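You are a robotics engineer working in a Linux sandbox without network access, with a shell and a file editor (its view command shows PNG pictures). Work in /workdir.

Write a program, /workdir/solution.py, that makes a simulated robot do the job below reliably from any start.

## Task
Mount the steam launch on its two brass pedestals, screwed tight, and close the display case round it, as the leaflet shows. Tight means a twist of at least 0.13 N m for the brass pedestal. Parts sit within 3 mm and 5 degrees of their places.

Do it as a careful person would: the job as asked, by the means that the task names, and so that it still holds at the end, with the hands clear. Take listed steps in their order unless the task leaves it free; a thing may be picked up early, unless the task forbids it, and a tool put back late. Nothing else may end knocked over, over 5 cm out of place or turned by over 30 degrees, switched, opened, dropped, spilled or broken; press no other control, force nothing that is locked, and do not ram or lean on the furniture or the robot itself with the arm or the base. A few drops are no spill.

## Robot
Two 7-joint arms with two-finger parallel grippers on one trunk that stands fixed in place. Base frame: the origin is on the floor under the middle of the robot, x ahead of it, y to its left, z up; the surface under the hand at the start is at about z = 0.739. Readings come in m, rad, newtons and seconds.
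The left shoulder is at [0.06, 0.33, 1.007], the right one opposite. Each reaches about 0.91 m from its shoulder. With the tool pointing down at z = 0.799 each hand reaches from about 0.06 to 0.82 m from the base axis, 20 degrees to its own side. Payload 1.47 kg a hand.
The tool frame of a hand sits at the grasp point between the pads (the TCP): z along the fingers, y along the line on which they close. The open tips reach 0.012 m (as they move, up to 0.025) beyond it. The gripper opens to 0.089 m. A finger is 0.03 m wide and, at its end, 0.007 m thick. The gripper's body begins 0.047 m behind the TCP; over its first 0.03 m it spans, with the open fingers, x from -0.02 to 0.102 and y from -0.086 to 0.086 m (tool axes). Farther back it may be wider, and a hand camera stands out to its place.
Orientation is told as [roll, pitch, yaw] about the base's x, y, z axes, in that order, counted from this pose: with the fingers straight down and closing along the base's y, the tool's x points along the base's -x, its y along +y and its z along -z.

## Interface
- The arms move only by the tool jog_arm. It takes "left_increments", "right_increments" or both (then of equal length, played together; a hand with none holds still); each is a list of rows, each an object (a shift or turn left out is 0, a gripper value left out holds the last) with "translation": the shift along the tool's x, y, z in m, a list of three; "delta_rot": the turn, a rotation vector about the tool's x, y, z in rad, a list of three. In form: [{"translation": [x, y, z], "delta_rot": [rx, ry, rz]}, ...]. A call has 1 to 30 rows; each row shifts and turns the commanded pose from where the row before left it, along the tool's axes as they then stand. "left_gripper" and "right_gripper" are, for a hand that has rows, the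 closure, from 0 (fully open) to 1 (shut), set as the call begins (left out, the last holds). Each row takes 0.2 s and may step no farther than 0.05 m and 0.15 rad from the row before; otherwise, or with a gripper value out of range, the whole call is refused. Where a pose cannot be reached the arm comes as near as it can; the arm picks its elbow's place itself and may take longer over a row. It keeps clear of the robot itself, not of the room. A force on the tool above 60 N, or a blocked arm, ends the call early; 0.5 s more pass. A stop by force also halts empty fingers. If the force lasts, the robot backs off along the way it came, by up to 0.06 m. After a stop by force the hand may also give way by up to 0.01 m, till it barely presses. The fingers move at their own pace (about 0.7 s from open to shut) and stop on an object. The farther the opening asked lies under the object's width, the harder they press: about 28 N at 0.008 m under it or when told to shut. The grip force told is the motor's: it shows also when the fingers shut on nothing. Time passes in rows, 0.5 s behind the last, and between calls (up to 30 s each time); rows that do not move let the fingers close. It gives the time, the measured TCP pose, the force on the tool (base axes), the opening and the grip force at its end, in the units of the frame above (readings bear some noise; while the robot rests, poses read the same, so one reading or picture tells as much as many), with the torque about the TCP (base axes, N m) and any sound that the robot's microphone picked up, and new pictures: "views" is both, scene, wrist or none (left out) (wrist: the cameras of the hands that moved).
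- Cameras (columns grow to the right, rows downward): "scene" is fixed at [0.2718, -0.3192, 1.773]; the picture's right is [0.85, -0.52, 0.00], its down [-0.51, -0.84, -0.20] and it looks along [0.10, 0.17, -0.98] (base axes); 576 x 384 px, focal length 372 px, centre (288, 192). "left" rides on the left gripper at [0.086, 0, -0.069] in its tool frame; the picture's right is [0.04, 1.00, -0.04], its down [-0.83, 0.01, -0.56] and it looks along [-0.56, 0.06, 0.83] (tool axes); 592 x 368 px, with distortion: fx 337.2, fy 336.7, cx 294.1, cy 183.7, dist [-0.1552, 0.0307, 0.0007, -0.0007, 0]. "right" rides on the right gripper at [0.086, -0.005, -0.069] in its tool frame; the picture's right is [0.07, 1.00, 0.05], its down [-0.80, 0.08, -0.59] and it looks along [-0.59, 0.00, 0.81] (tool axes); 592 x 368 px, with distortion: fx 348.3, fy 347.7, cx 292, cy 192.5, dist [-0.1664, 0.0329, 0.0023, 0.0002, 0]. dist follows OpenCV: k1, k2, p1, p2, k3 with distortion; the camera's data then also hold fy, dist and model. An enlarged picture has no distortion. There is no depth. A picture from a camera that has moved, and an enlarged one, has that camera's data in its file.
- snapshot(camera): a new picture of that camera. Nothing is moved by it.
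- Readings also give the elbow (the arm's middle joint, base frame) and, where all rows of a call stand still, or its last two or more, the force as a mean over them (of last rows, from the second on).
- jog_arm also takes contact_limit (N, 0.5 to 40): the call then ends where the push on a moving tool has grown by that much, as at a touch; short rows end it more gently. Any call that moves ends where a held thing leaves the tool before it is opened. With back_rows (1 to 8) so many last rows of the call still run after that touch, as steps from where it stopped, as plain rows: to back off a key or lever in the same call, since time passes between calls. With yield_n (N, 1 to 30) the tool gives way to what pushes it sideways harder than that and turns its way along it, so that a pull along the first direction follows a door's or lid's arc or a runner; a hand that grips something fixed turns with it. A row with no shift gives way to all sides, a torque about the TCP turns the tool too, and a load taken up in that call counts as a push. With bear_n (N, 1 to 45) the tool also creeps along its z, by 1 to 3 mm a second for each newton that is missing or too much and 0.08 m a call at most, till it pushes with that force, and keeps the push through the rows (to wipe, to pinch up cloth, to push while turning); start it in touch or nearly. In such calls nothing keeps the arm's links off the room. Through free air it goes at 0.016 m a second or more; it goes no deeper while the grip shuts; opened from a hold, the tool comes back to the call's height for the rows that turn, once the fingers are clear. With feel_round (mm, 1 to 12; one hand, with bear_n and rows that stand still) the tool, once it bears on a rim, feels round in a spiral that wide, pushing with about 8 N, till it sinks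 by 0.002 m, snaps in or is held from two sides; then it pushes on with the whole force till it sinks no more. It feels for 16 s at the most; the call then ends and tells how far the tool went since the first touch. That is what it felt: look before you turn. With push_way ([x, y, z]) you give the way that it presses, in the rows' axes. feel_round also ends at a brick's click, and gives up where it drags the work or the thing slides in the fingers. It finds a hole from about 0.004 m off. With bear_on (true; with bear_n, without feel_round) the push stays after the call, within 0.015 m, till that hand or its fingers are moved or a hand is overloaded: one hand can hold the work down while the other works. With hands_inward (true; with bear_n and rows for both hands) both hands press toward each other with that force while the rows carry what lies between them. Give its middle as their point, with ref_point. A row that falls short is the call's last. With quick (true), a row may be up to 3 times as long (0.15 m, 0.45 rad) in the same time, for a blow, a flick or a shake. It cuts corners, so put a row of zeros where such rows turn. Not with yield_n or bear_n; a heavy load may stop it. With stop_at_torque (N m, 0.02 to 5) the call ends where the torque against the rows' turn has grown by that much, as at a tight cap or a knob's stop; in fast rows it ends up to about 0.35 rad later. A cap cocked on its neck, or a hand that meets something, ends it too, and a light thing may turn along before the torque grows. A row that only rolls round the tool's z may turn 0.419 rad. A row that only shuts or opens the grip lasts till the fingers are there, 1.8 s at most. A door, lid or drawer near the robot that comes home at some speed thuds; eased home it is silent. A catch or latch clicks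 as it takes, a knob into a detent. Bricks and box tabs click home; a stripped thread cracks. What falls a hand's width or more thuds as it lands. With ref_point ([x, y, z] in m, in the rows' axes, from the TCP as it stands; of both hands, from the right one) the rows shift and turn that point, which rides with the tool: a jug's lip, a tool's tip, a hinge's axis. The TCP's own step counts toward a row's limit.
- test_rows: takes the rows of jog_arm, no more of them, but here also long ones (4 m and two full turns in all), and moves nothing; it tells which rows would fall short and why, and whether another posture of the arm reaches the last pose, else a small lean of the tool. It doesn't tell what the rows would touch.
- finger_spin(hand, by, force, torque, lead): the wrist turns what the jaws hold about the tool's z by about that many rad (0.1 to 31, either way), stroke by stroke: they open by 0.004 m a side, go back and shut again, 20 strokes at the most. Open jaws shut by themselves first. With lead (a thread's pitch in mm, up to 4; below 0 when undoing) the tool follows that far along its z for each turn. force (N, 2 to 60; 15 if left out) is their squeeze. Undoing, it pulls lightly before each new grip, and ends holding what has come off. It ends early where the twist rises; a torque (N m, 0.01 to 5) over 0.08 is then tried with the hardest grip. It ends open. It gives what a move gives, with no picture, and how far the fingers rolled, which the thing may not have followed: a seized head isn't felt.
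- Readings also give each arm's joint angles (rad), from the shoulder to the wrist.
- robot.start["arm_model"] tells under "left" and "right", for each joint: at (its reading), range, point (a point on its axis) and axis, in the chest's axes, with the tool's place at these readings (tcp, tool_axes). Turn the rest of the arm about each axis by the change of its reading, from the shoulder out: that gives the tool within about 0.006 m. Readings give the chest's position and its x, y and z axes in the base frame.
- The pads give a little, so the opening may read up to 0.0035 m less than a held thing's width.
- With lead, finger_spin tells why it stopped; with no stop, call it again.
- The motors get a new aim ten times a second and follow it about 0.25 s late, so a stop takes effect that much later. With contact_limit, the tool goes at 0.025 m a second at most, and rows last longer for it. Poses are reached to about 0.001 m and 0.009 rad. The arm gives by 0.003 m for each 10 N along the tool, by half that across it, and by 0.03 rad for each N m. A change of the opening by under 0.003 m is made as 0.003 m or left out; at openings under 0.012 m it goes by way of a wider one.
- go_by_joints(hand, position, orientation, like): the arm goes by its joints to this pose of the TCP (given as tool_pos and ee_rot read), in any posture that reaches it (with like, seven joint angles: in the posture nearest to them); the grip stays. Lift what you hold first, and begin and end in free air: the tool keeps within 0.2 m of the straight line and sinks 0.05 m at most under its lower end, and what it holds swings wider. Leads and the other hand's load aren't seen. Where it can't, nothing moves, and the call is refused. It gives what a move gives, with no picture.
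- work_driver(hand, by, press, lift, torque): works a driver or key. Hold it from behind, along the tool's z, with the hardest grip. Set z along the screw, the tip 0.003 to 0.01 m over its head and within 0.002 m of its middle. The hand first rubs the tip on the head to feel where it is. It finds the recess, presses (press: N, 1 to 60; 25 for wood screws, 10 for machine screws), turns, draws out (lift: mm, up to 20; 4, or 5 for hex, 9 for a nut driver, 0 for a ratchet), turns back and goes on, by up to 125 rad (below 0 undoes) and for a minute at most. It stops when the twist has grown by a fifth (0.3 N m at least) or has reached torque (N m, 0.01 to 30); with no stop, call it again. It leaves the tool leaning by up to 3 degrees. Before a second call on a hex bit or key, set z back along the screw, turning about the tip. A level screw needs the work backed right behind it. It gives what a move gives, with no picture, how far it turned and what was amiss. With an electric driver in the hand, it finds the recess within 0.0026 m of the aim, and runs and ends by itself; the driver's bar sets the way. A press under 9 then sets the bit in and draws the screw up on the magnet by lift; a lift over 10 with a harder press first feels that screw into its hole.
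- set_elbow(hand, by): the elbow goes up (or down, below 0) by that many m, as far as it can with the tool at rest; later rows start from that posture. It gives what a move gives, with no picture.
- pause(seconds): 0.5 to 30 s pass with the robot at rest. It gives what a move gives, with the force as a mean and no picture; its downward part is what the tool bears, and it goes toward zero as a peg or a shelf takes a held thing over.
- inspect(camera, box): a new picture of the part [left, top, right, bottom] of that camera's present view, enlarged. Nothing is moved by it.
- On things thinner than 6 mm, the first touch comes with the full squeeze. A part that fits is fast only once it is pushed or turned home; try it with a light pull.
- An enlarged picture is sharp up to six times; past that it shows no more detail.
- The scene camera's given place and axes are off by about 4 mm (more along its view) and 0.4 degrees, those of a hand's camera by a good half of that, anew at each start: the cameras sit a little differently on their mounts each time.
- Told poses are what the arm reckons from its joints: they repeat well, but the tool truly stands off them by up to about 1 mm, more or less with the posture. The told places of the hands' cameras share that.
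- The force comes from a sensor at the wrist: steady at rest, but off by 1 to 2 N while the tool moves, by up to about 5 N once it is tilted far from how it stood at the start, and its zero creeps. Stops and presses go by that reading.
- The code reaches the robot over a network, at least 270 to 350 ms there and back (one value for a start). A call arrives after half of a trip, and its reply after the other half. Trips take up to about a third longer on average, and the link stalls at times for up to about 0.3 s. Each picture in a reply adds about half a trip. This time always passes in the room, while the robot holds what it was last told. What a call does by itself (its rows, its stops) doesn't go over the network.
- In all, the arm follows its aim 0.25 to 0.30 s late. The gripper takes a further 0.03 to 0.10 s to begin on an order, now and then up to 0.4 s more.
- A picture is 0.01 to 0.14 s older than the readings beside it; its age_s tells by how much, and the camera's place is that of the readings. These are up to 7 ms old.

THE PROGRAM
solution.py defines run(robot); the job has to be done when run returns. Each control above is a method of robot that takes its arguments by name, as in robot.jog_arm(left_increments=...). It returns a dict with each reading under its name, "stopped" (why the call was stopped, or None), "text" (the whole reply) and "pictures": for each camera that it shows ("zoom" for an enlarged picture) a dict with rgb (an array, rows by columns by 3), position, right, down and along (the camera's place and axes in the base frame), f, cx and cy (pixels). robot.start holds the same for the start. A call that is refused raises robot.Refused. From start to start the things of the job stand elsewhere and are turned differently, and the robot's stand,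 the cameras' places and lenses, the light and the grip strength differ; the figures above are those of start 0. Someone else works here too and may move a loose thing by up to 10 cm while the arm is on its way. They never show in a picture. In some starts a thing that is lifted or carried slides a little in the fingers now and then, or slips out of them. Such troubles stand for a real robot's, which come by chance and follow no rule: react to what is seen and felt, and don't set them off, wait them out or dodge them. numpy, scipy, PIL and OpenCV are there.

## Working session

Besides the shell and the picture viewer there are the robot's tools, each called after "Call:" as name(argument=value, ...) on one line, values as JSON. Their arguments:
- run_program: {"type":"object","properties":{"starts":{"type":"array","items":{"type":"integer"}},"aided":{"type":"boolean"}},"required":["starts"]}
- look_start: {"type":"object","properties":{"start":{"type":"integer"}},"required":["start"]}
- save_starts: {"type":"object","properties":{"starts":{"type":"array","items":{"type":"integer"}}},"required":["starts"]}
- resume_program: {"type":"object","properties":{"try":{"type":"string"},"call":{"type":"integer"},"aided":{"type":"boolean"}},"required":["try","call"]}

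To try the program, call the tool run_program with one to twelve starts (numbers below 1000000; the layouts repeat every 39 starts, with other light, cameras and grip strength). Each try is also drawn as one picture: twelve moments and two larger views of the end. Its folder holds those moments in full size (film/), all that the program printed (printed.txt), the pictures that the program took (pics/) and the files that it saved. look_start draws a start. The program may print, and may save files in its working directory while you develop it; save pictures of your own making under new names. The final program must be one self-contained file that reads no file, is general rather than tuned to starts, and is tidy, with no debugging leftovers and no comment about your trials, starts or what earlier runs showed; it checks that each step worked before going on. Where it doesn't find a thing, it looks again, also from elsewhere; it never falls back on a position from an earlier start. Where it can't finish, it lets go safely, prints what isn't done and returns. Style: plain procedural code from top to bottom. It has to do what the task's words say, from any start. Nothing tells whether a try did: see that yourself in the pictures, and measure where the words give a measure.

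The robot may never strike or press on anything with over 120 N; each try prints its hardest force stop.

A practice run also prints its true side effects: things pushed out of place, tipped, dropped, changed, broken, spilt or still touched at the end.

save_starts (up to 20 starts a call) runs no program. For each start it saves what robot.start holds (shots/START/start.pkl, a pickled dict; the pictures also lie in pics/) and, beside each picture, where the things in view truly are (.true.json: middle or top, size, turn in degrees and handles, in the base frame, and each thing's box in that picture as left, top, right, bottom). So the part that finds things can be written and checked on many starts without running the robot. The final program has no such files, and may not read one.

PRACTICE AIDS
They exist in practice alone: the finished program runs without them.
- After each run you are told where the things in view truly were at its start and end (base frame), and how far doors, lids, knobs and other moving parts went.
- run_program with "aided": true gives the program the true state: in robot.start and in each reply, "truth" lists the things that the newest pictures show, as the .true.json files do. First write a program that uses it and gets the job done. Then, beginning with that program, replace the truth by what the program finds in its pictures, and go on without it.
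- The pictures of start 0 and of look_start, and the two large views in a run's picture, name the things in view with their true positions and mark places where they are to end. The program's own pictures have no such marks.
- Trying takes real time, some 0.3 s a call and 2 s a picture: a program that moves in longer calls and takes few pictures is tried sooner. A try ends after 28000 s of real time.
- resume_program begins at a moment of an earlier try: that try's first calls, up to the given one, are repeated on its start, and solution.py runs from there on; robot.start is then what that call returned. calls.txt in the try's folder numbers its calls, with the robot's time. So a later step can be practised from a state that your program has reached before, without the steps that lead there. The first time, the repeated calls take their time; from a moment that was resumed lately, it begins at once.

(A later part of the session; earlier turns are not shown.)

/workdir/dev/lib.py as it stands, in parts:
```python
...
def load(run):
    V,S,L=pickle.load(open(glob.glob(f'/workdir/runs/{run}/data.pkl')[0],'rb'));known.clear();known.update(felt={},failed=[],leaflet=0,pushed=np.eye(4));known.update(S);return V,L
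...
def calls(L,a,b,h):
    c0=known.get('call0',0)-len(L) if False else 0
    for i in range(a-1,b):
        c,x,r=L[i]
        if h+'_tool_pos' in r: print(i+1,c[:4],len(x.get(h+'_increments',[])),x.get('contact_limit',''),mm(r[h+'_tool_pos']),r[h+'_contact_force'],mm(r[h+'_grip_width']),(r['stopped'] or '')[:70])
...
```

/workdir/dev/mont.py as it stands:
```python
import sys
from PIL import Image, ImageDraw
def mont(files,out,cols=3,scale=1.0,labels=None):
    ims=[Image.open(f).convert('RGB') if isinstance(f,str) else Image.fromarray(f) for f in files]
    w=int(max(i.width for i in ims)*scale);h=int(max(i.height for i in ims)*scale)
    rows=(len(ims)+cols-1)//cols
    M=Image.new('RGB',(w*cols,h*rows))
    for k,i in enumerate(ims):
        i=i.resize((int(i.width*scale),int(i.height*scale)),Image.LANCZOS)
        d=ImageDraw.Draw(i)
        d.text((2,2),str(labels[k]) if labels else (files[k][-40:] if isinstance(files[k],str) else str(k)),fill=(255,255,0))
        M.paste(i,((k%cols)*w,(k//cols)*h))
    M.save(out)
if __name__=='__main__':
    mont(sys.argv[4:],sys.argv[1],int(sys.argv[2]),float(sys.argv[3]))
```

```bash
cd /workdir/dev; cat src/80_handle.py src/84_case.py src/90_job.py src/99_run.py
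```

```text
# ---------------------------------------------------------------- taking and placing

def holder(name):
    return next((hand for hand, held in known["held"].items() if held[0] == name), None)


def tool_for(hand, frame):
    """The tool pose that brings the held part to the frame."""
    return frame @ inverse(known["held"][hand][1])


def bottom_of(name, frame):
    return carry(frame, corners_of(name))[:, 2].min()


def take(hand, name, grip):
    """Come down on the part and grip it."""
    park(other(hand))
    frame = known["at"][name]
    tool, up = frame @ grip["tool"], way_out(frame, grip)
    depths = (carry(frame, corners_of(name)) - carry(tool, tip_length(grip["open"]) * Z)) @ up
    rise = depths.max() + np.abs(up @ tool[:3, :2]) @ (0.015, grip["open"] / 2) + 0.012
    travel(hand, raised(tool, rise, up), grip["open"])
    freedom = np.r_[0.002 * np.abs(grip["across"]) + (0.02 if name in RACK else 0.2) * MM, 1e-4, 1e-4, 1e-4]
    in_sight = share_in_sight(hand, tool_pose(hand), name, carry(frame, outline_points(name))) > 0.4
    if in_sight and not glance(hand, name, freedom, least=0.4):
        known["failed"].append(tool)
        known["lost"].add(name)
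        raise Trouble(f"the {name} has moved")
    tool = known["at"][name] @ grip["tool"]
    glide(hand, raised(tool, rise - 0.006, up))
    if lower(hand, rise - 0.006, 4, up=up) or over(tool_pose(hand), tool, up) < 0.003:
        set_fingers(hand, 0)
    print("   grip", name, hand, mm(opening(hand)), mm(grip["width"]), mm(grip["wedge"]), rel(tool, tool_pose(hand)), force(hand))  # DEV
    if abs(opening(hand) - grip["width"] - grip["wedge"] / 2) > 0.0015 + 0.1 * grip["width"] + grip["wedge"] / 2:
        known["failed"].append(tool)
        set_fingers(hand, grip["open"])
        move(hand, raised(tool, rise, up), 0.012)
        raise Trouble(f"the fingers did not get hold of the {name}")
    pinch = inverse(tool_pose(hand)) @ tool @ shift(0.015 * Z)
    square = shift(-pinch[1, 3] * Y) @ turn_about(pinch[:3, 3], np.cross(pinch[:3, 1], Y))
    known["held"][hand] = name, square @ pinch @ inverse(grip["shut"] @ shift(0.015 * Z))
    known["width"], known["taken"][name] = grip["width"], known["at"][name]
    known["mounted"].pop(name, None)


def way_inward(hand, height):
    """Poses that raise the held part that high and bring it away from the table's edge; none if there is no room."""
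    name, grip = known["held"][hand]
    start, table = known["aim"][hand], table_frame()
    points = place(start @ grip, SKINS[kind_of(name)][0])
    wanted = min(-0.06 - carry(inverse(table), points.mean(0))[0], 0.09)
    for reach, aside, first in product(np.arange(wanted, 0.01, -0.015), (0, -0.7, 0.7), (0.25, 0.6, 1)):
        steps = np.linspace(first * height * Z, table[:3, :3] @ (reach, aside * reach, height), 8)
        tools = shift(steps) @ start
        gaps = distance_to(points + steps[:, None], things_but(name)).min(1)
        if np.all(np.minimum(gaps, room(hand, tools, opening(hand))) > np.linspace(0.003, 0.012, 8)):
            print("   inward", name, mm(wanted), mm(reach), aside, first)  # DEV
            return line(start, tools[0], 0.012) + line(tools[0], tools[-1], 0.016)
    return []


def lift_off(hand, height=0.03):
    """Raise the part that was just gripped, first drawing it out from under anything that overhangs it."""
    name, grip = known["held"][hand]
    start, frame = known["aim"][hand], known["taken"][name]
    points = place(frame, SKINS[kind_of(name)][0][:250])

    def snag(draw):
        steps = np.r_[np.linspace(0 * draw, draw, 4), draw + np.outer(np.arange(0.01, 0.11, 0.01), Z)]
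        gaps = np.minimum(distance_to(points + steps[:, None], things_but(name, "board")).min(1),
                          room(hand, shift(steps) @ start, opening(hand)))
        return np.sum(np.maximum(min(gaps[0], 0) - 0.003 - gaps, 0)) + 0.02 * np.linalg.norm(draw)

    if snag(0 * Z):
        draw = min((reach * (level(way) + 0.15 * Z) for reach in (0, 0.015, 0.035, 0.07)
                    for way in np.arange(0, 6.2, 0.4)), key=snag)
        print("   draw", mm(draw), snag(0 * Z), snag(draw))  # DEV
        move(hand, shift(draw) @ start, 0.005, contact_limit=12)
    height += max(0, bottom_of(name, frame) - bottom_of(name, start @ grip))
    if path := name not in RACK and way_inward(hand, height):
        follow(hand, path)
    else:
        lift(hand, height, 0.008 if name in RACK else 0.012)
    known["lifted"] = known["aim"][hand]


def fetch(name, make_plan, rearrange):
    """Find the part and grip it as planned, rearranging it for as long as there is no plan. Gives the hand."""
    for _ in range(4):
        if name not in known["mounted"]:
            find(name, (make_plan(name) or [None])[0])
        if plan := make_plan(name):
            take(plan[0], name, plan[1])
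            return plan[0]
        if not rearrange(name):
            break
    raise Trouble(f"there is no way to carry the {name}")


def bring(hand, tool):
    park(other(hand))
    travel(hand, within_reach(hand, tool)[0])


def look_in_hand(hand, freedom=LOOSE, view=None):
    """Measure how the held part sits in the fingers: it may have slid down or swung between them."""
    name = known["held"][hand][0]
    before, tool = known["at"][name], tool_pose(hand)
    view = view or close_up(hand, carry(raised(before, -0.003), outline_points(name)), 0.012)
    stride = 0.002 if name in PEDESTALS else 0.004
    swings = np.arange(0, 0.4, 2 * stride / np.ptp(corners_of(name), axis=0).max())
    frame, support = before, 0
    for swing, drop in product(np.outer(swings, (1, -1)).ravel()[1:], stride * np.arange(7)):
        guess = turn_about(carry(tool, 0.015 * Z), swing * tool[:3, 1]) @ raised(before, -drop)
        fitted = fit(name, guess, [view], 0.45 * stride, freedom)
        if fitted[1] > support + 0.02:
            frame, support = fitted
        if support > (0.7 if swing else 0.92):
            break
    print("   in hand", name, round(support, 2), rel(before, frame), err(name, frame))  # DEV
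    if support < 0.55:
        raise Trouble(f"the {name} does not sit in the fingers as it should")
    known["at"][name], known["held"][hand] = frame, (name, inverse(tool) @ frame)


def come_to_watch(hand):
    """A hand's own camera sees its pane only edge on, so the other hand comes to look at its face, if it can."""
    name = known["held"][hand][0]
    frame = known["at"][name]
    points = np.concatenate([carry(raised(frame, height), outline_points(name)) for height in (0, -0.04)])
    stand = best_view(other(hand), name, points, 0.28, 0.9, ways=[heading(side * frame[:3, 1]) for side in (-1, 1)])
    print("   watch", stand and (round(stand[1], 2), stand[0][:3, 3].round(2)))  # DEV
    if stand:
        travel(other(hand), stand[0], FULL_OPENING)


def watch_pane(hand):
    """Measure, against the posts in the other hand's picture, how the pane sits in the fingers."""
    if not is_parked(other(hand)):
        name = known["held"][hand][0]
        view = close_up(other(hand), carry(raised(known["at"][name], -0.02), outline_points(name)), 0.04)
        base, support = fit("base", known["at"]["base"], [view], 0.002, (0.002,) * 3 + (0.004,) * 3)
        print("   watch base", round(support, 2), rel(known["at"]["base"], base))  # DEV
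        if support > 0.55:
            view["told"] = known["at"]["base"] @ inverse(base) @ view["told"]
        look_in_hand(hand, (0.01, 1e-5, 0.01, 1e-5, 0.2, 1e-5), view)


def check_base(hand):
    """Look at the base past the held part; through the lid's glass, few of its edges show."""
    before = known["at"]["base"]
    if not glance(hand, "base", CREEPING, SLIDING, least=0.33 if holder("lid") else 0.5):
        find("base", other(hand))
        park(other(hand))
    if np.any(np.greater(apart(before, known["at"]["base"]), (0.01, 0.07))):
        raise Trouble("the base has moved")


def let_go(hand, play, rise):
    relieve(hand)
    del known["held"][hand]
    set_fingers(hand, opening(hand) + play)
    glide(hand, raised(known["aim"][hand], rise), 0.02)


def handiest(hand, goals, rise, costs=0):
    """Which of the frames the hand can best bring its part to."""
    tools = tool_for(hand, np.array(goals))
    return np.argmax(merit_of(hand, tools, opening(hand) + 0.012, rise=rise) - costs - 0.03 * effort(hand, tools))


def confirm(hand, name, goal):
    """Look whether a part that was let go sits at its goal in the case. Of a pane, only the upper rim shows well."""
    seat = inverse(known["at"]["base"]) @ goal
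    known["at"][name] = goal
    views = look_round(hand, name, carry(goal, outline_points(name)), 0.28, (0.35, 0.65), 0.03)
    base, base_support = fit("base", known["at"]["base"], views, 0.003, SLIDING if name == "lid" else LEVEL)
    part, freedom = (kind_of(name) + " rim", (0.002, 0.002, 0.01, 1e-5, 0.02, 0.1)) if name in RACK else (name, LOOSE)
    known["at"][name], support = fit(part, base @ seat, views, 0.0015, freedom)
    print("confirm", name, round(base_support, 2), round(support, 2), rel(base @ seat, known["at"][name]))  # DEV
    known["lost"] |= {thing for thing, seen in (("base", base_support > 0.35), (name, support > 0.5)) if not seen}
    if known["lost"] & {"base", name} or not sits_at(name, base @ seat):
        raise Trouble(f"the {name} does not sit in its place")
    base[2, 3] = known["at"]["base"][2, 3]
    known["at"].update({"base": base, name: base @ seat})
    known["mounted"][name] = seat


def height_over(name, goal):
    return over(known["at"][name], goal)


def feel_in(hand, goal, depth, offsets, look=look_in_hand):
    """Lower the held part from just over the depth above its goal till it enters, trying each offset (mm, mm, rad).

    A part that catches at one end swings in the fingers with hardly any force, so it is looked at each time.
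    """
    name = known["held"][hand][0]
    look(hand)
    for x, y, yaw in offsets:
        mouth = raised(goal @ nudge((x * MM, y * MM, 0, 0, 0, yaw)), depth)
        glide(hand, raised(tool_for(hand, mouth), 0.005), 0.01)
        print("   over", rel(mouth, known["at"][name]))  # DEV
        lower(hand, 0.015, 4)
        look(hand)
        print("   feel", (x, y, yaw), rel(raised(goal, depth), known["at"][name]), force(hand), known["reading"][hand + "_wrist_torque"])  # DEV
        if height_over(name, mouth) < -min(0.006, 0.55 * depth) and apart(mouth, known["at"][name])[1] < 0.04:
            return
        glide(hand, raised(known["aim"][hand], mouth[2, 3] + 0.007 - bottom_of(name, known["at"][name])), 0.01)
    raise Trouble(f"the {name} does not go in")




# ---------------------------------------------------------------- the launch, the panes and the lid

def push_home(hand, name, goal, rise):
    if lower(hand, height_over(name, goal) + 0.012, 10):
        look_in_hand(hand)
        if height_over(name, goal) < -0.006:
            known["lost"].add("base")
            raise Trouble(f"the {name} finds nothing to rest on")
    print("   push", rel(goal, known["at"][name]), force(hand))  # DEV
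    let_go(hand, 0.013, rise)
    confirm(hand, name, goal)


def mount_launch(name):
    hand = holder(name)
    if not hand:
        hand = fetch(name, plan_launch, lay_out_launch)
        lift_off(hand, 0.04)
    bring(hand, raised(tool_for(hand, launch_goal()), 0.11))
    check_base(hand)
    look_in_hand(hand)
    glide(hand, raised(tool_for(hand, launch_goal()), 0.035))
    feel_in(hand, launch_goal(), sized(KEEL), [(0, 0, 0), (2, 0, 0), (-2, 0, 0), (0, 2, 0), (0, -2, 0)])
    push_home(hand, name, launch_goal(), 0.1)


def slide_pane_in(name, sides, costs=0):
    depth = sized(POST_TOP - FLOOR)
    hand = holder(name)
    if not hand:
        hand = fetch(name, lambda pane: plan_pane(pane, sides, costs), rack_pane)
        in_grooves = known["at"][name][2, 2] > 0.99 and height_over(name, known["at"]["base"]) > 0.016
        lift_off(hand, max(0.03, in_grooves * (0.01 - height_over(name, in_base(0, 0, POST_TOP)))))
    way = handiest(hand, slot_frames(name, sides), depth + 0.015, costs)
    above = raised(tool_for(hand, slot_frames(name, sides)[way]), depth + 0.015)
    inward = shift(-0.03 * sides[way // 2] * known["at"]["base"][:3, int("long" in name)])
    bring(hand, inward @ above)
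    check_base(hand)
    come_to_watch(hand)
    watch_pane(hand)
    goal = slot_frames(name, sides)[way]
    above = raised(tool_for(hand, goal), depth + 0.015)
    if above[2, 3] > known["aim"][hand][2, 3]:
        glide(hand, within_reach(hand, inward @ above)[0])
    glide(hand, above)
    skew = 1.6 / PANE_LENGTH[kind_of(name)]
    offsets = [(0, 0, 0), (0, 0.8, 0), (0, -0.8, 0), (0.9, 0, 0), (-0.9, 0, 0), (0, 0, skew), (0, 0, -skew)]
    feel_in(hand, goal, depth, offsets, watch_pane)
    park(other(hand))
    lower(hand, height_over(name, goal) + 0.008, 8, 0.005)
    print("   down", rel(goal, known["at"][name]), force(hand), known["reading"][hand + "_wrist_torque"])  # DEV
    if height_over(name, goal) > 0.025:
        lift(hand, depth + 0.015 - height_over(name, goal), 0.008)
        raise Trouble(f"the {name} sticks")
    let_go(hand, 0.012, 0.05)
    confirm(hand, name, goal)


def mount_pane(name):
    """Put a pane in the side that suits it and its twin; a side that is hard to reach is served from the other."""
    def toil(pane, side):
        return -(plan_pane(pane, [side]) or (0, 0, -20))[2]

    twin, sides = twin_of(name), free_sides(name)
    if slots_of(name) and not holder(name):
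        confirm(nearer_hand(middle_of(name)), name, slot_frames(name, slots_of(name))[0])
    elif len(sides) == 2:
        slide_pane_in(name, sides, np.repeat([min(toil(twin, -side), 2) for side in sides], 2))
    else:
        if not holder(name) and toil(name, sides[0]) > 2 + toil(twin, sides[0]) + toil(name, -sides[0]):
            slide_pane_in(twin, sides)
        slide_pane_in(name, free_sides(name))


def mount_lid(name):
    hand = holder(name)
    if not hand:
        hand = fetch(name, plan_lid, lambda lid: relay(lid, knob_grips(), *open_places(lid, [np.eye(4)])))
        lift_off(hand, 0.04)
    look_in_hand(hand)
    way = handiest(hand, lid_goals(), 0.035)
    bring(hand, raised(tool_for(hand, lid_goals()[way]), 0.035))
    check_base(hand)
    goal = lid_goals()[way]
    feel_in(hand, goal, sized(LID_REBATE), [(0, 0, 0), (0, 1.2, 0), (0, -1.2, 0), (1.2, 0, 0), (-1.2, 0, 0)])
    push_home(hand, name, goal, 0.05)




# ---------------------------------------------------------------- the job

def secure_panes():
    """A pane that stands loose beside its slot in the rack would topple at the first jolt, so it is put in."""
    for hand in [*known["held"]]:
        put_back(hand)
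    for name in RACK:
        if not racked(name):
            find(name)
            if not racked(name):
                rack_pane(name)


def mount_pair(kind, mount):
    """Begin with one that is held, else with one that was tried less or is out of the rack: it may be in the way."""
    names = [name for name in PARTS if kind_of(name) == kind and name not in known["mounted"]]
    names.sort(key=lambda name: (not holder(name), known["tried"].count(name), name in RACK and racked(name)))
    for name in names:
        known["tried"].append(name)
        mount(name)
        checkpoint(name[0] + name[-1])  # DEV


def back_off():
    """Stop pushing, and take each hand off whatever it is at."""
    for hand in HANDS:
        if not is_parked(hand):
            relieve(hand)
            if hand in known["held"]:
                rise_clear(hand, opening(hand))
            elif opening(hand) < 0.07:
                set_fingers(hand, opening(hand) + 0.008 * (known["reading"][hand + "_grasp_force"] > 5))
                rise_clear(hand, FULL_OPENING)


def went_well(step, *arguments):
    try:
        step(*arguments)
    except (Trouble, known["robot"].Refused, ValueError, IndexError) as trouble:
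        print(f"Trouble: {trouble}")
        if not isinstance(trouble, Trouble): import traceback; print(traceback.format_exc())  # DEV
        checkpoint("t%d" % (len(LOG) + known.get("call0", 0)))  # DEV
        return False
    return True


def recover(thoroughly):
    """Back off and find what was lost; if need be, also put the held part back or look at the whole board."""
    back_off()
    if thoroughly and known["held"]:
        put_back(*known["held"])
        find("base")
    elif thoroughly:
        check_board()
    for name in sorted(known["lost"] & {"base", *PARTS}):
        find(name)


def insist(step, *arguments):
    """Do a step, and again from wherever it went wrong. True once it is done."""
    loads = []
    for attempt in range(ATTEMPTS):
        if stuck := len(loads) > 1 and loads[-1] == loads[-2]:
            loads = []
        ready = not attempt or (went_well(back_off) if step is survey else went_well(recover, stuck))
        if ready and went_well(step, *arguments):
            return True
        loads.append([*known["held"]])
    return False


def leave_here(hand):
    lower(hand, 0.3, 3)
    let_go(hand, 0.012, 0.05)


def clear_hands():
    went_well(back_off)
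    for way_of_letting_go, hand in product((put_back, leave_here), HANDS):
        if hand in known["held"]:
            went_well(way_of_letting_go, hand)
    for hand in HANDS:
        went_well(park, hand)




def run(robot):
    wake(robot)
    steps = [(survey,), (secure_panes,), (mount_pair, "pedestal", mount_pedestal), (mount_launch, "launch"),
             (check_board,), (mount_pair, "short pane", mount_pane), (mount_pair, "long pane", mount_pane),
             (mount_lid, "lid")]
    for step in steps:
        if not insist(*step):
            break
    clear_hands()
    missing = [name for name in PARTS if name not in known["mounted"]]
    print("Not done, still to be mounted: " + ", ".join(missing) if missing else "Done: the launch is in its case.")
```

```bash
cd /workdir/dev; cat lib.py | head -80; ./r <<'E'
V,L=load('050_start134')
calls(L,222,231,'right')
E
```

```text
import glob,pickle,json
src=''.join(open(f).read() for f in sorted(glob.glob('/workdir/dev/src/*.py')))+open('/workdir/dev/devtail.py').read()
open('/tmp/all_src.py','w').write(src)
exec(compile(src,'/tmp/all_src.py','exec'))
from mont import mont
def shot_truth(s):
    T={}
    for f in glob.glob('/workdir/shots/%s/pics/*.true.json'%s):
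        d=json.load(open(f))
        for t in (d if isinstance(d,list) else d['things']):
            if 'centre' in t: T[(t['name'],tuple(t['centre']))]=t
    return list(T.values())
SHOTS=sorted(int(x.split('/')[-1]) for x in glob.glob('/workdir/shots/*'))
def load(run):
    V,S,L=pickle.load(open(glob.glob(f'/workdir/runs/{run}/data.pkl')[0],'rb'));known.clear();known.update(felt={},failed=[],leaflet=0,pushed=np.eye(4));known.update(S);return V,L
def draw(v,at,col=(255,0,255)):
    im=v['rgb'].copy()
    for n,F in at.items():
        P=visible_edges(v,shape_of(n),F,[])[0]
        if len(P):
            for p in project(v,place(F,P)): im[int(round(p[1])),int(round(p[0]))]=col; im[int(round(p[1])),int(round(p[0]))+1]=col
    return im
def heat(m): return np.clip(np.stack([m*90+0,m*90,-m*90],-1),0,255).astype(np.uint8)
def mid(n,F):
    c=corners_of(n);return carry(F,(c.min(0)+c.max(0))/2)
def why(h,tool,w,ign,lim=.004):
    c,r=arm_balls(h,tool[None],w,*postures(h,tool[None])[2:])
    for nm,th in [(m,(shape_of(m),F)) for m,F in known['at'].items() if m not in ign]+[('sur%d'%j,([x],known['at']['board'])) for j,x in enumerate(SURROUNDINGS)]:
        d=(distance_to(c,[th])-r)[0]
        if d.min()<lim: print('  ',nm,mm(d.min()),mm(carry(inverse(tool),c[0,d.argmin()])))
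def calls(L,a,b,h):
    c0=known.get('call0',0)-len(L) if False else 0
    for i in range(a-1,b):
        c,x,r=L[i]
        if h+'_tool_pos' in r: print(i+1,c[:4],len(x.get(h+'_increments',[])),x.get('contact_limit',''),mm(r[h+'_tool_pos']),r[h+'_contact_force'],mm(r[h+'_grip_width']),(r['stopped'] or '')[:70])
def ck(run,tag): known.update(pushed=np.eye(4)); known.update(pickle.load(open(f'/workdir/runs/{run}/ck_{tag}.pkl','rb')))
222 jog_ 24  [313.5 102.3 848. ] [0.2, 1.1, 0.1] 60.8 
224 jog_ 1  [313.5 103.  841.8] [0.2, 1.1, 0.0] 60.8 
225 jog_ 14 4 [313.4 102.6 787.5] [0.1, 1.2, 0.0] 60.8 
226 jog_ 2  [314.3 102.7 788. ] [0.0, 1.1, 0.0] 45.6 
227 jog_ 7  [398.4 120.5 825.8] [-5.2, -1.4, -1.7] 45.6 
228 jog_ 30  [559.   81.1 934.6] [-0.6, 1.1, -0.1] 45.2 
229 jog_ 5  [581.   74.6 949.5] [-0.2, 1.1, -0.5] 45.2 
231 jog_ 30  [413.7 119.5 876.3] [-0.1, 0.8, -0.3] 45.2 
```

```bash
cd /workdir/dev; cat src/60_plan.py
```

```text
# ---------------------------------------------------------------- room to move

def other(hand):
    return HANDS[1 - HANDS.index(hand)]


def hand_balls(hand, width):
    """Balls (x, y, z, radius) that fill the gripper and its camera, in the tool's frame."""
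    gap, tip = width / 2 / MM, tip_length(width) / MM
    layers = ((3.5, 3.5, 3.5, 11.5, 5), (11, 4.5, 4.5, 10.5, 4), (20, 6, 6, 9, 3), (30, 8, 8, 7, 2),
              (43, 15, 14, 3, 2), (60, 21, 20, 0, 1))
    balls = [(x, side * (gap + out), tip - back, radius) for back, out, radius, span, count in layers
             for x in np.linspace(-span, span, count) for side in (-1, 1)]
    balls += [(0, side * y, z, radius) for side in (-1, 1)
              for y, z, radius in ((gap / 2 + 33, tip - 85, 20), (10, -67, 21), (28, -67, 21), (22, -92, 33))]
    balls += [(-48, -9, -90, 17), (-48, 9, -90, 17), (-46, 0, -108, 23)]
    balls += [(0, 0, -125, 42), (0, 0, -165, 45), (0, 0, -205, 48), (0, 0, -247, 50)]
    camera = carry(known["mount"][hand], -0.015 * Z) / MM
    return MM * np.array(balls + [(*camera, 26), (*(camera + (35, 0, -130)) / 2, 13)])


def arm_balls(hand, tools, width, elbow, wrist):
    """Centres of the balls that fill hand and arm at each tool pose, and their radii."""
    balls = hand_balls(hand, width)
    centres = np.einsum("nij,kj->nki", tools[:, :3, :3], balls[:, :3]) + tools[:, None, :3, 3]
    hinge = unit(np.cross(wrist - tools[:, :3, 3], tools[:, :3, 2]))
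    crank = elbow + 0.075 * unit(np.cross(wrist - elbow, Z))
    links = [wrist + 0.05 * hinge, wrist - 0.05 * hinge, crank, *np.linspace(wrist, elbow, 5)]
    return np.concatenate([centres, np.stack(links, 1)], 1), np.r_[balls[:, 3], 0.058, 0.058, 0.09, [0.065] * 5]


def distance_to(points, things):
    """About how far each point is from the nearest of the things."""
    nearest = np.full(points.shape[:-1], 1.0)
    for shape, frame in things:
        local = carry(inverse(frame), points) / known["size"]
        for solid in shape:
            corners = solid["rings"].reshape(-1, 3)
            beyond = np.maximum(corners.min(0) - local, local - corners.max(0))
            away = np.linalg.norm(np.maximum(beyond, 0), axis=-1) + np.minimum(beyond.max(-1), 0)
            near = away < 0.02 + 0.15 * np.ptp(corners, axis=0).max()
            if near.any():
                closer = np.min([(local[near] @ p[:, :3].T + p[:, 3]).max(1) for p in solid["pieces"]], 0)
                away[near] = np.maximum(away[near], closer)
            nearest = np.minimum(nearest, away)
    return nearest


def outline_points(name):
    """Points along the edges of the box round a part, in its frame."""
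    corners = corners_of(name)
    axes = [np.linspace(low, high, int((high - low) / 0.03) + 2) for low, high in zip(corners.min(0), corners.max(0))]
    return np.stack(np.meshgrid(*axes), -1).reshape(-1, 3)


def room(hand, tools, width, ignore=(), load=None, parked=True):
    """For each tool pose, the gap between the arm (and the load's points, in the tool's frame) and all else.

    The other arm counts as parked, or as where it is now.
    """
    tools = np.reshape(tools, (-1, 4, 4))
    centres, radii = arm_balls(hand, tools, width, *postures(hand, tools)[2:])
    if load is not None:
        centres = np.concatenate([np.einsum("nij,kj->nki", tools[:, :3, :3], load) + tools[:, None, :3, 3], centres], 1)
        radii = np.r_[np.zeros(len(load)), radii]
    things = things_but(*ignore, *known["held"].get(hand, ())[:1]) + surroundings()
    gaps = distance_to(centres, things)
    for side, girth, count in ((hand, 0.11, -8), (other(hand), 0.14, None)):
        column = centres[:, :count] - shoulder_of(side)
        column[..., 2] = np.maximum(column[..., 2], 0)
        gaps[:, :count] = np.minimum(gaps[:, :count], np.linalg.norm(column, axis=-1) - girth)
    if not parked or other(hand) in known["parked"]:
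        joints = (postures(other(hand), known["parked"][other(hand)])[0][0] if parked else joints_of(other(hand)))
        elbow, wrist, tool = arm_at(other(hand), joints)
        theirs, their_radii = arm_balls(other(hand), tool[None], opening(other(hand)), elbow[None], wrist[None])
        between_arms = cdist(centres.reshape(-1, 3), theirs[0, -30:]) - their_radii[-30:]
        gaps = np.minimum(gaps, between_arms.min(1).reshape(gaps.shape) - 0.03)
    return (gaps - radii).min(1)


def ease(hand, tools):
    """For each tool pose, how well the arm reaches it: under 0 not at all, 1 with all to spare."""
    joints, spare, _, wrist = postures(hand, tools)
    out = np.linalg.norm((wrist - shoulder_of(hand))[:, :2], axis=1)
    return np.min([(spare - 0.004) / 0.04, (out - 0.12) / 0.1, (3.08 - joints[:, 3]) / 0.4,
                   (2.0 - np.abs(joints[:, 0])) / 0.3, (1.9 - np.abs(joints[:, 4])) / 0.4,
                   (joints[:, 5] - 0.3) / 0.3, (2.7 - joints[:, 5]) / 0.3,
                   (3.02 - np.abs(joints[:, 6])) / 0.2, np.ones(len(spare))], 0)


def load_points(hand):
    if hand not in known["held"]:
        return None
    name, grip = known["held"][hand]
    return carry(grip, outline_points(name))


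def within_reach(hand, tools):
    """The tool poses, drawn in level toward the shoulder where the arm would be stretched."""
    tools = np.array(tools).reshape(-1, 4, 4)
    for _ in range(3):
        _, spare, _, wrist = postures(hand, tools)
        inward = unit(shoulder_of(hand) - wrist) * (1, 1, 0)
        tools[:, :3, 3] += inward * (np.maximum(0.006 - spare, 0) / np.maximum(np.sum(inward ** 2, 1), 0.1))[:, None]
    return tools


def swings(hand, start, first, goal):
    """Ways to the goal that turn the tool as the joints would: with the TCP going straight, if it can, and round.

    What can roll is brought away from the table's edge before it is turned.
    """
    last = postures(hand, goal)[0][0]
    count = int(np.abs(last - first).max() / 0.12 + apart(start, goal)[0] / 0.06) + 2
    curved = np.array([start, *(arm_at(hand, joints)[2] for joints in np.linspace(first, last, count)[1:-1]), goal])
    straight = curved.copy()
    shares = np.linspace(0, 1, count)
    if known["held"].get(hand, [""])[0] in PEDESTALS:
        shares = np.minimum(np.arange(count) / (1 + apart(start, goal)[0] // 0.06), 1)
    straight[:, :3, 3] = start[:3, 3] + np.outer(shares, (goal - start)[:3, 3])
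    for swing, height in product((straight, curved), min(start[2, 3], goal[2, 3]) + np.arange(0, 0.33, 0.025)):
        corners = within_reach(hand, [raised(frame, max(0, height - frame[2, 3])) for frame in swing])
        jump = np.abs(np.diff(postures(hand, corners)[0], axis=0)).max()
        if swing is curved or (ease(hand, corners).min() > 0 and jump < 0.3):
            corners = [start, *corners, goal]
            yield [frame for a, b in zip(corners, corners[1:]) if sum(apart(a, b)) > 1e-6
                   for frame in line(a, b, 0.02)] or [goal]


def way_to(hand, goal, width, start=None):
    """Poses that lead to the goal: up, across and down, no higher than needed. None if there is no free way."""
    start, first = (known["aim"][hand], joints_of(hand)) if start is None else (start, postures(hand, start)[0][0])
    load = load_points(hand)
    ends = room(hand, [start, goal], width, load=load, parked=False)
    least, best = 0.03, None
    for path in swings(hand, start, first, goal):
        places = np.array(path)[:, :3, 3]
        wanted = np.min([gap - 0.003 + 0.1 * np.linalg.norm((places - end[:3, 3])[:, :2], axis=1)
                         for gap, end in zip(ends, (start, goal))], 0)
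        gaps = room(hand, path, width, load=load, parked=False)
        lack = np.max(np.minimum(wanted, 0.03) - gaps)
        if lack < least - 0.001 and gaps.min() > min(0, ends.min() - 0.003):
            least, best = lack, thinned(start, path) + [goal]
        if least <= 0:
            break
    return best


def detour(hand, goal, width):
    """A way to the goal by a roomy pose beside the direct way. None if there is none."""
    joints = np.linspace(joints_of(hand), postures(hand, goal)[0][0], 400)
    asides = CHANCE.normal(size=(400, 3)) * 0.08
    stops = shift(asides) @ np.array([arm_at(hand, angles)[2] for angles in joints])
    merit = (np.minimum(room(hand, stops, width, load=load_points(hand), parked=False), 0.06)
             - 0.1 * np.linalg.norm(asides, axis=1) - (ease(hand, stops) < 0.1))
    for stop in stops[np.argsort(-merit)[:48:2]]:
        if (there := way_to(hand, stop, width)) and (onward := way_to(hand, goal, width, stop)):
            print("   detour", hand, mm(stop[:3, 3]))  # DEV
            return there + onward
    return None


def thinned(start, path):
    """As few poses of the path as make rows of an allowed length."""
    kept = [start]
    for frame, following in zip(path, path[1:]):
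        distance, angle = apart(kept[-1], following)
        if distance > 0.042 or angle > 0.14 or angle_between(frame[:3, 3] - kept[-1][:3, 3],
                                                               following[:3, 3] - frame[:3, 3]) > 0.6:
            kept.append(frame)
    return kept[1:] + path[-1:]


def raise_elbow(hand, slack):
    """Bring the arm back to its upright posture if it has drifted and the tool has room to sway."""
    tool, joints, reading = tool_pose(hand), joints_of(hand), known["reading"]
    wanted, _, elbow, _ = (part[0] for part in postures(hand, tool))
    wanted = joints + wrap(wanted - joints)
    sway = np.dot(apart(arm_at(hand, joints)[2], arm_at(hand, (joints + wanted) / 2)[2]), (1, 0.1))
    drifted = np.linalg.norm(elbow - reading[hand + "_elbow"]) > slack or abs(joints[2]) > 0.6
    if drifted and room(hand, tool, opening(hand), load=load_points(hand), parked=False) > sway + 0.003:
        act("go_by_joints", hand=hand, position=reading[hand + "_tool_pos"], orientation=reading[hand + "_ee_rot"],
            like=wanted.tolist())
        known["aim"][hand] = tool_pose(hand)
        print("   elbow", hand, joints.round(2), joints_of(hand).round(2), mm(sway), rel(tool, tool_pose(hand)))  # DEV


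def rise_clear(hand, width):
    """Go up till the hand, opened that wide, and its load are clear of everything."""
    heights = np.arange(0, 0.2, 0.01)
    tools = [raised(known["aim"][hand], height) for height in heights]
    if first := np.argmax(room(hand, tools, width, load=load_points(hand), parked=False) > 0.008):
        lift(hand, heights[first])


def travel(hand, goal, width=None):
    """Go to the goal through free air, in stages so short that the elbow can't drift to the wall or the table."""
    if width and width > opening(hand) + 0.003:
        rise_clear(hand, width)
    path = way_to(hand, goal, width or opening(hand)) or detour(hand, goal, width or opening(hand))
    if not path:
        raise Trouble(f"the {hand} hand finds no free way")
    joints, _, elbows, wrists = postures(hand, [known["aim"][hand], *path])
    elbows, wrists = carry(inverse(table_frame()), [elbows, wrists])
    slack = np.clip(np.minimum(elbows[1:, 1] + WALL * MM - 0.15, wrists[1:, 2] - 0.12), 0.025, 0.2)
    drift = np.cumsum(np.abs(np.diff(joints, axis=0)) @ (0.1, 0, 0, 0, 0.02, 0, 0.03) / slack)
    for stage in np.split(np.arange(len(path)), np.flatnonzero(np.diff(drift // 1)) + 1):
        raise_elbow(hand, slack[stage[0]:].min() / 2)
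        if not follow(hand, [path[i] for i in stage], width):
            raise Trouble(f"the {hand} hand was stopped on its way")
    steady(hand, 0.85)


def is_parked(hand):
    return known["parked"].get(hand) is known["aim"][hand]


def park(hand):
    """Put the hand aside, as far out as the room allows; with a load, over where it took that."""
    if hand in known["held"]:
        travel(hand, known["lifted"])
    elif not is_parked(hand):
        side = 1 if hand == "left" else -1
        options = np.array([(out, yaw) for out in np.arange(-0.3, 0.8, 0.1) for yaw in np.arange(0, 6.2, 0.3)])
        poses = [shift(shoulder_of(hand) + 0.31 * level(side * out) + 0.06 * Z) @ turn(yaw * Z)
                 @ pose(TOOL_DOWN, (0, 0, 0)) for out, yaw in options]
        merit = (options[:, 0] + 2 * ease(hand, poses) - 0.3 * effort(hand, poses)
                 + 100 * np.minimum(room(hand, poses, FULL_OPENING), 0.05))
        travel(hand, poses[np.argmax(merit)])
        known["parked"][hand] = known["aim"][hand]


def effort(hand, tools):
    """How far the joint that turns most has to go to each tool pose."""
    return np.abs(postures(hand, tools)[0] - joints_of(hand)).max(1)


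def viewing_pose(hand, target, way, slant, distance):
    """The tool pose whose camera looks at the target, heading that way and slanting off the vertical."""
    along = np.sin(slant) * level(way) - np.cos(slant) * Z
    right = level(way + np.pi / 2)
    eye = pose(np.transpose([right, np.cross(along, right), along]), target - distance * along)
    return eye @ turn(-0.1 * X) @ inverse(known["mount"][hand])


def share_in_sight(hand, tool, name, points):
    """How many of a part's points no other thing hides from the hand's camera at that tool pose."""
    view = {"told": tool @ known["mount"][hand], "camera": hand}
    return 1 - np.mean(np.any([behind(view, points, *thing) for thing in things_but(name)], 0))


def best_view(hand, name, points, distance, slant, ways=(), unlike=()):
    """The tool pose and heading of a free view of the points, near one of the ways; None if there is none."""
    points = np.reshape(points, (-1, 3))
    headings = np.arange(0, 6.2, np.pi / 12) + sum(ways[:1])
    options = np.array([(way, max(slant + more, 0.05), distance + farther) for way in headings
                        for more in (0, -0.2, 0.2, 0.4) for farther in (0, 0.05, 0.12, 0.2)])
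    poses = np.array([viewing_pose(hand, points.mean(0), *option) for option in options])
    easy = ease(hand, poses)
    usable = np.flatnonzero((easy > 0.1) & (room(hand, poses, FULL_OPENING, parked=False) > 0.025))
    if not len(usable):
        return None
    options, poses = options[usable], poses[usable]
    cost = 0.12 * effort(hand, poses) - 0.3 * easy[usable] + 1.5 * np.abs(options[:, 1] - slant) + 4 * options[:, 2]
    if ways:
        cost += np.abs(wrap(options[:, :1] - ways)).min(1)
    for earlier in unlike:
        cost += 1.5 * np.maximum(0, 1.4 - np.abs(wrap(options[:, 0] - earlier)))
    for i in np.argsort(cost)[:40]:
        cost[i] -= 3 * share_in_sight(hand, poses[i], name, points)
    return next(((poses[i], options[i, 0]) for i in np.argsort(cost)[:40:3] if way_to(hand, poses[i], opening(hand))),
                None)


def go_to_see(hand, name, *wishes, **more):
    """Bring the hand's camera, or else the other one, to its best view. Gives that hand and the view's heading."""
    for looker in (hand, other(hand)):
        if looker not in known["held"]:
            park(other(looker))
            if view := best_view(looker, name, *wishes, **more):
                travel(looker, view[0], FULL_OPENING)
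                return looker, view[1]
    known["lost"].add(name)
    raise Trouble(f"there is no view of the {name}")
```

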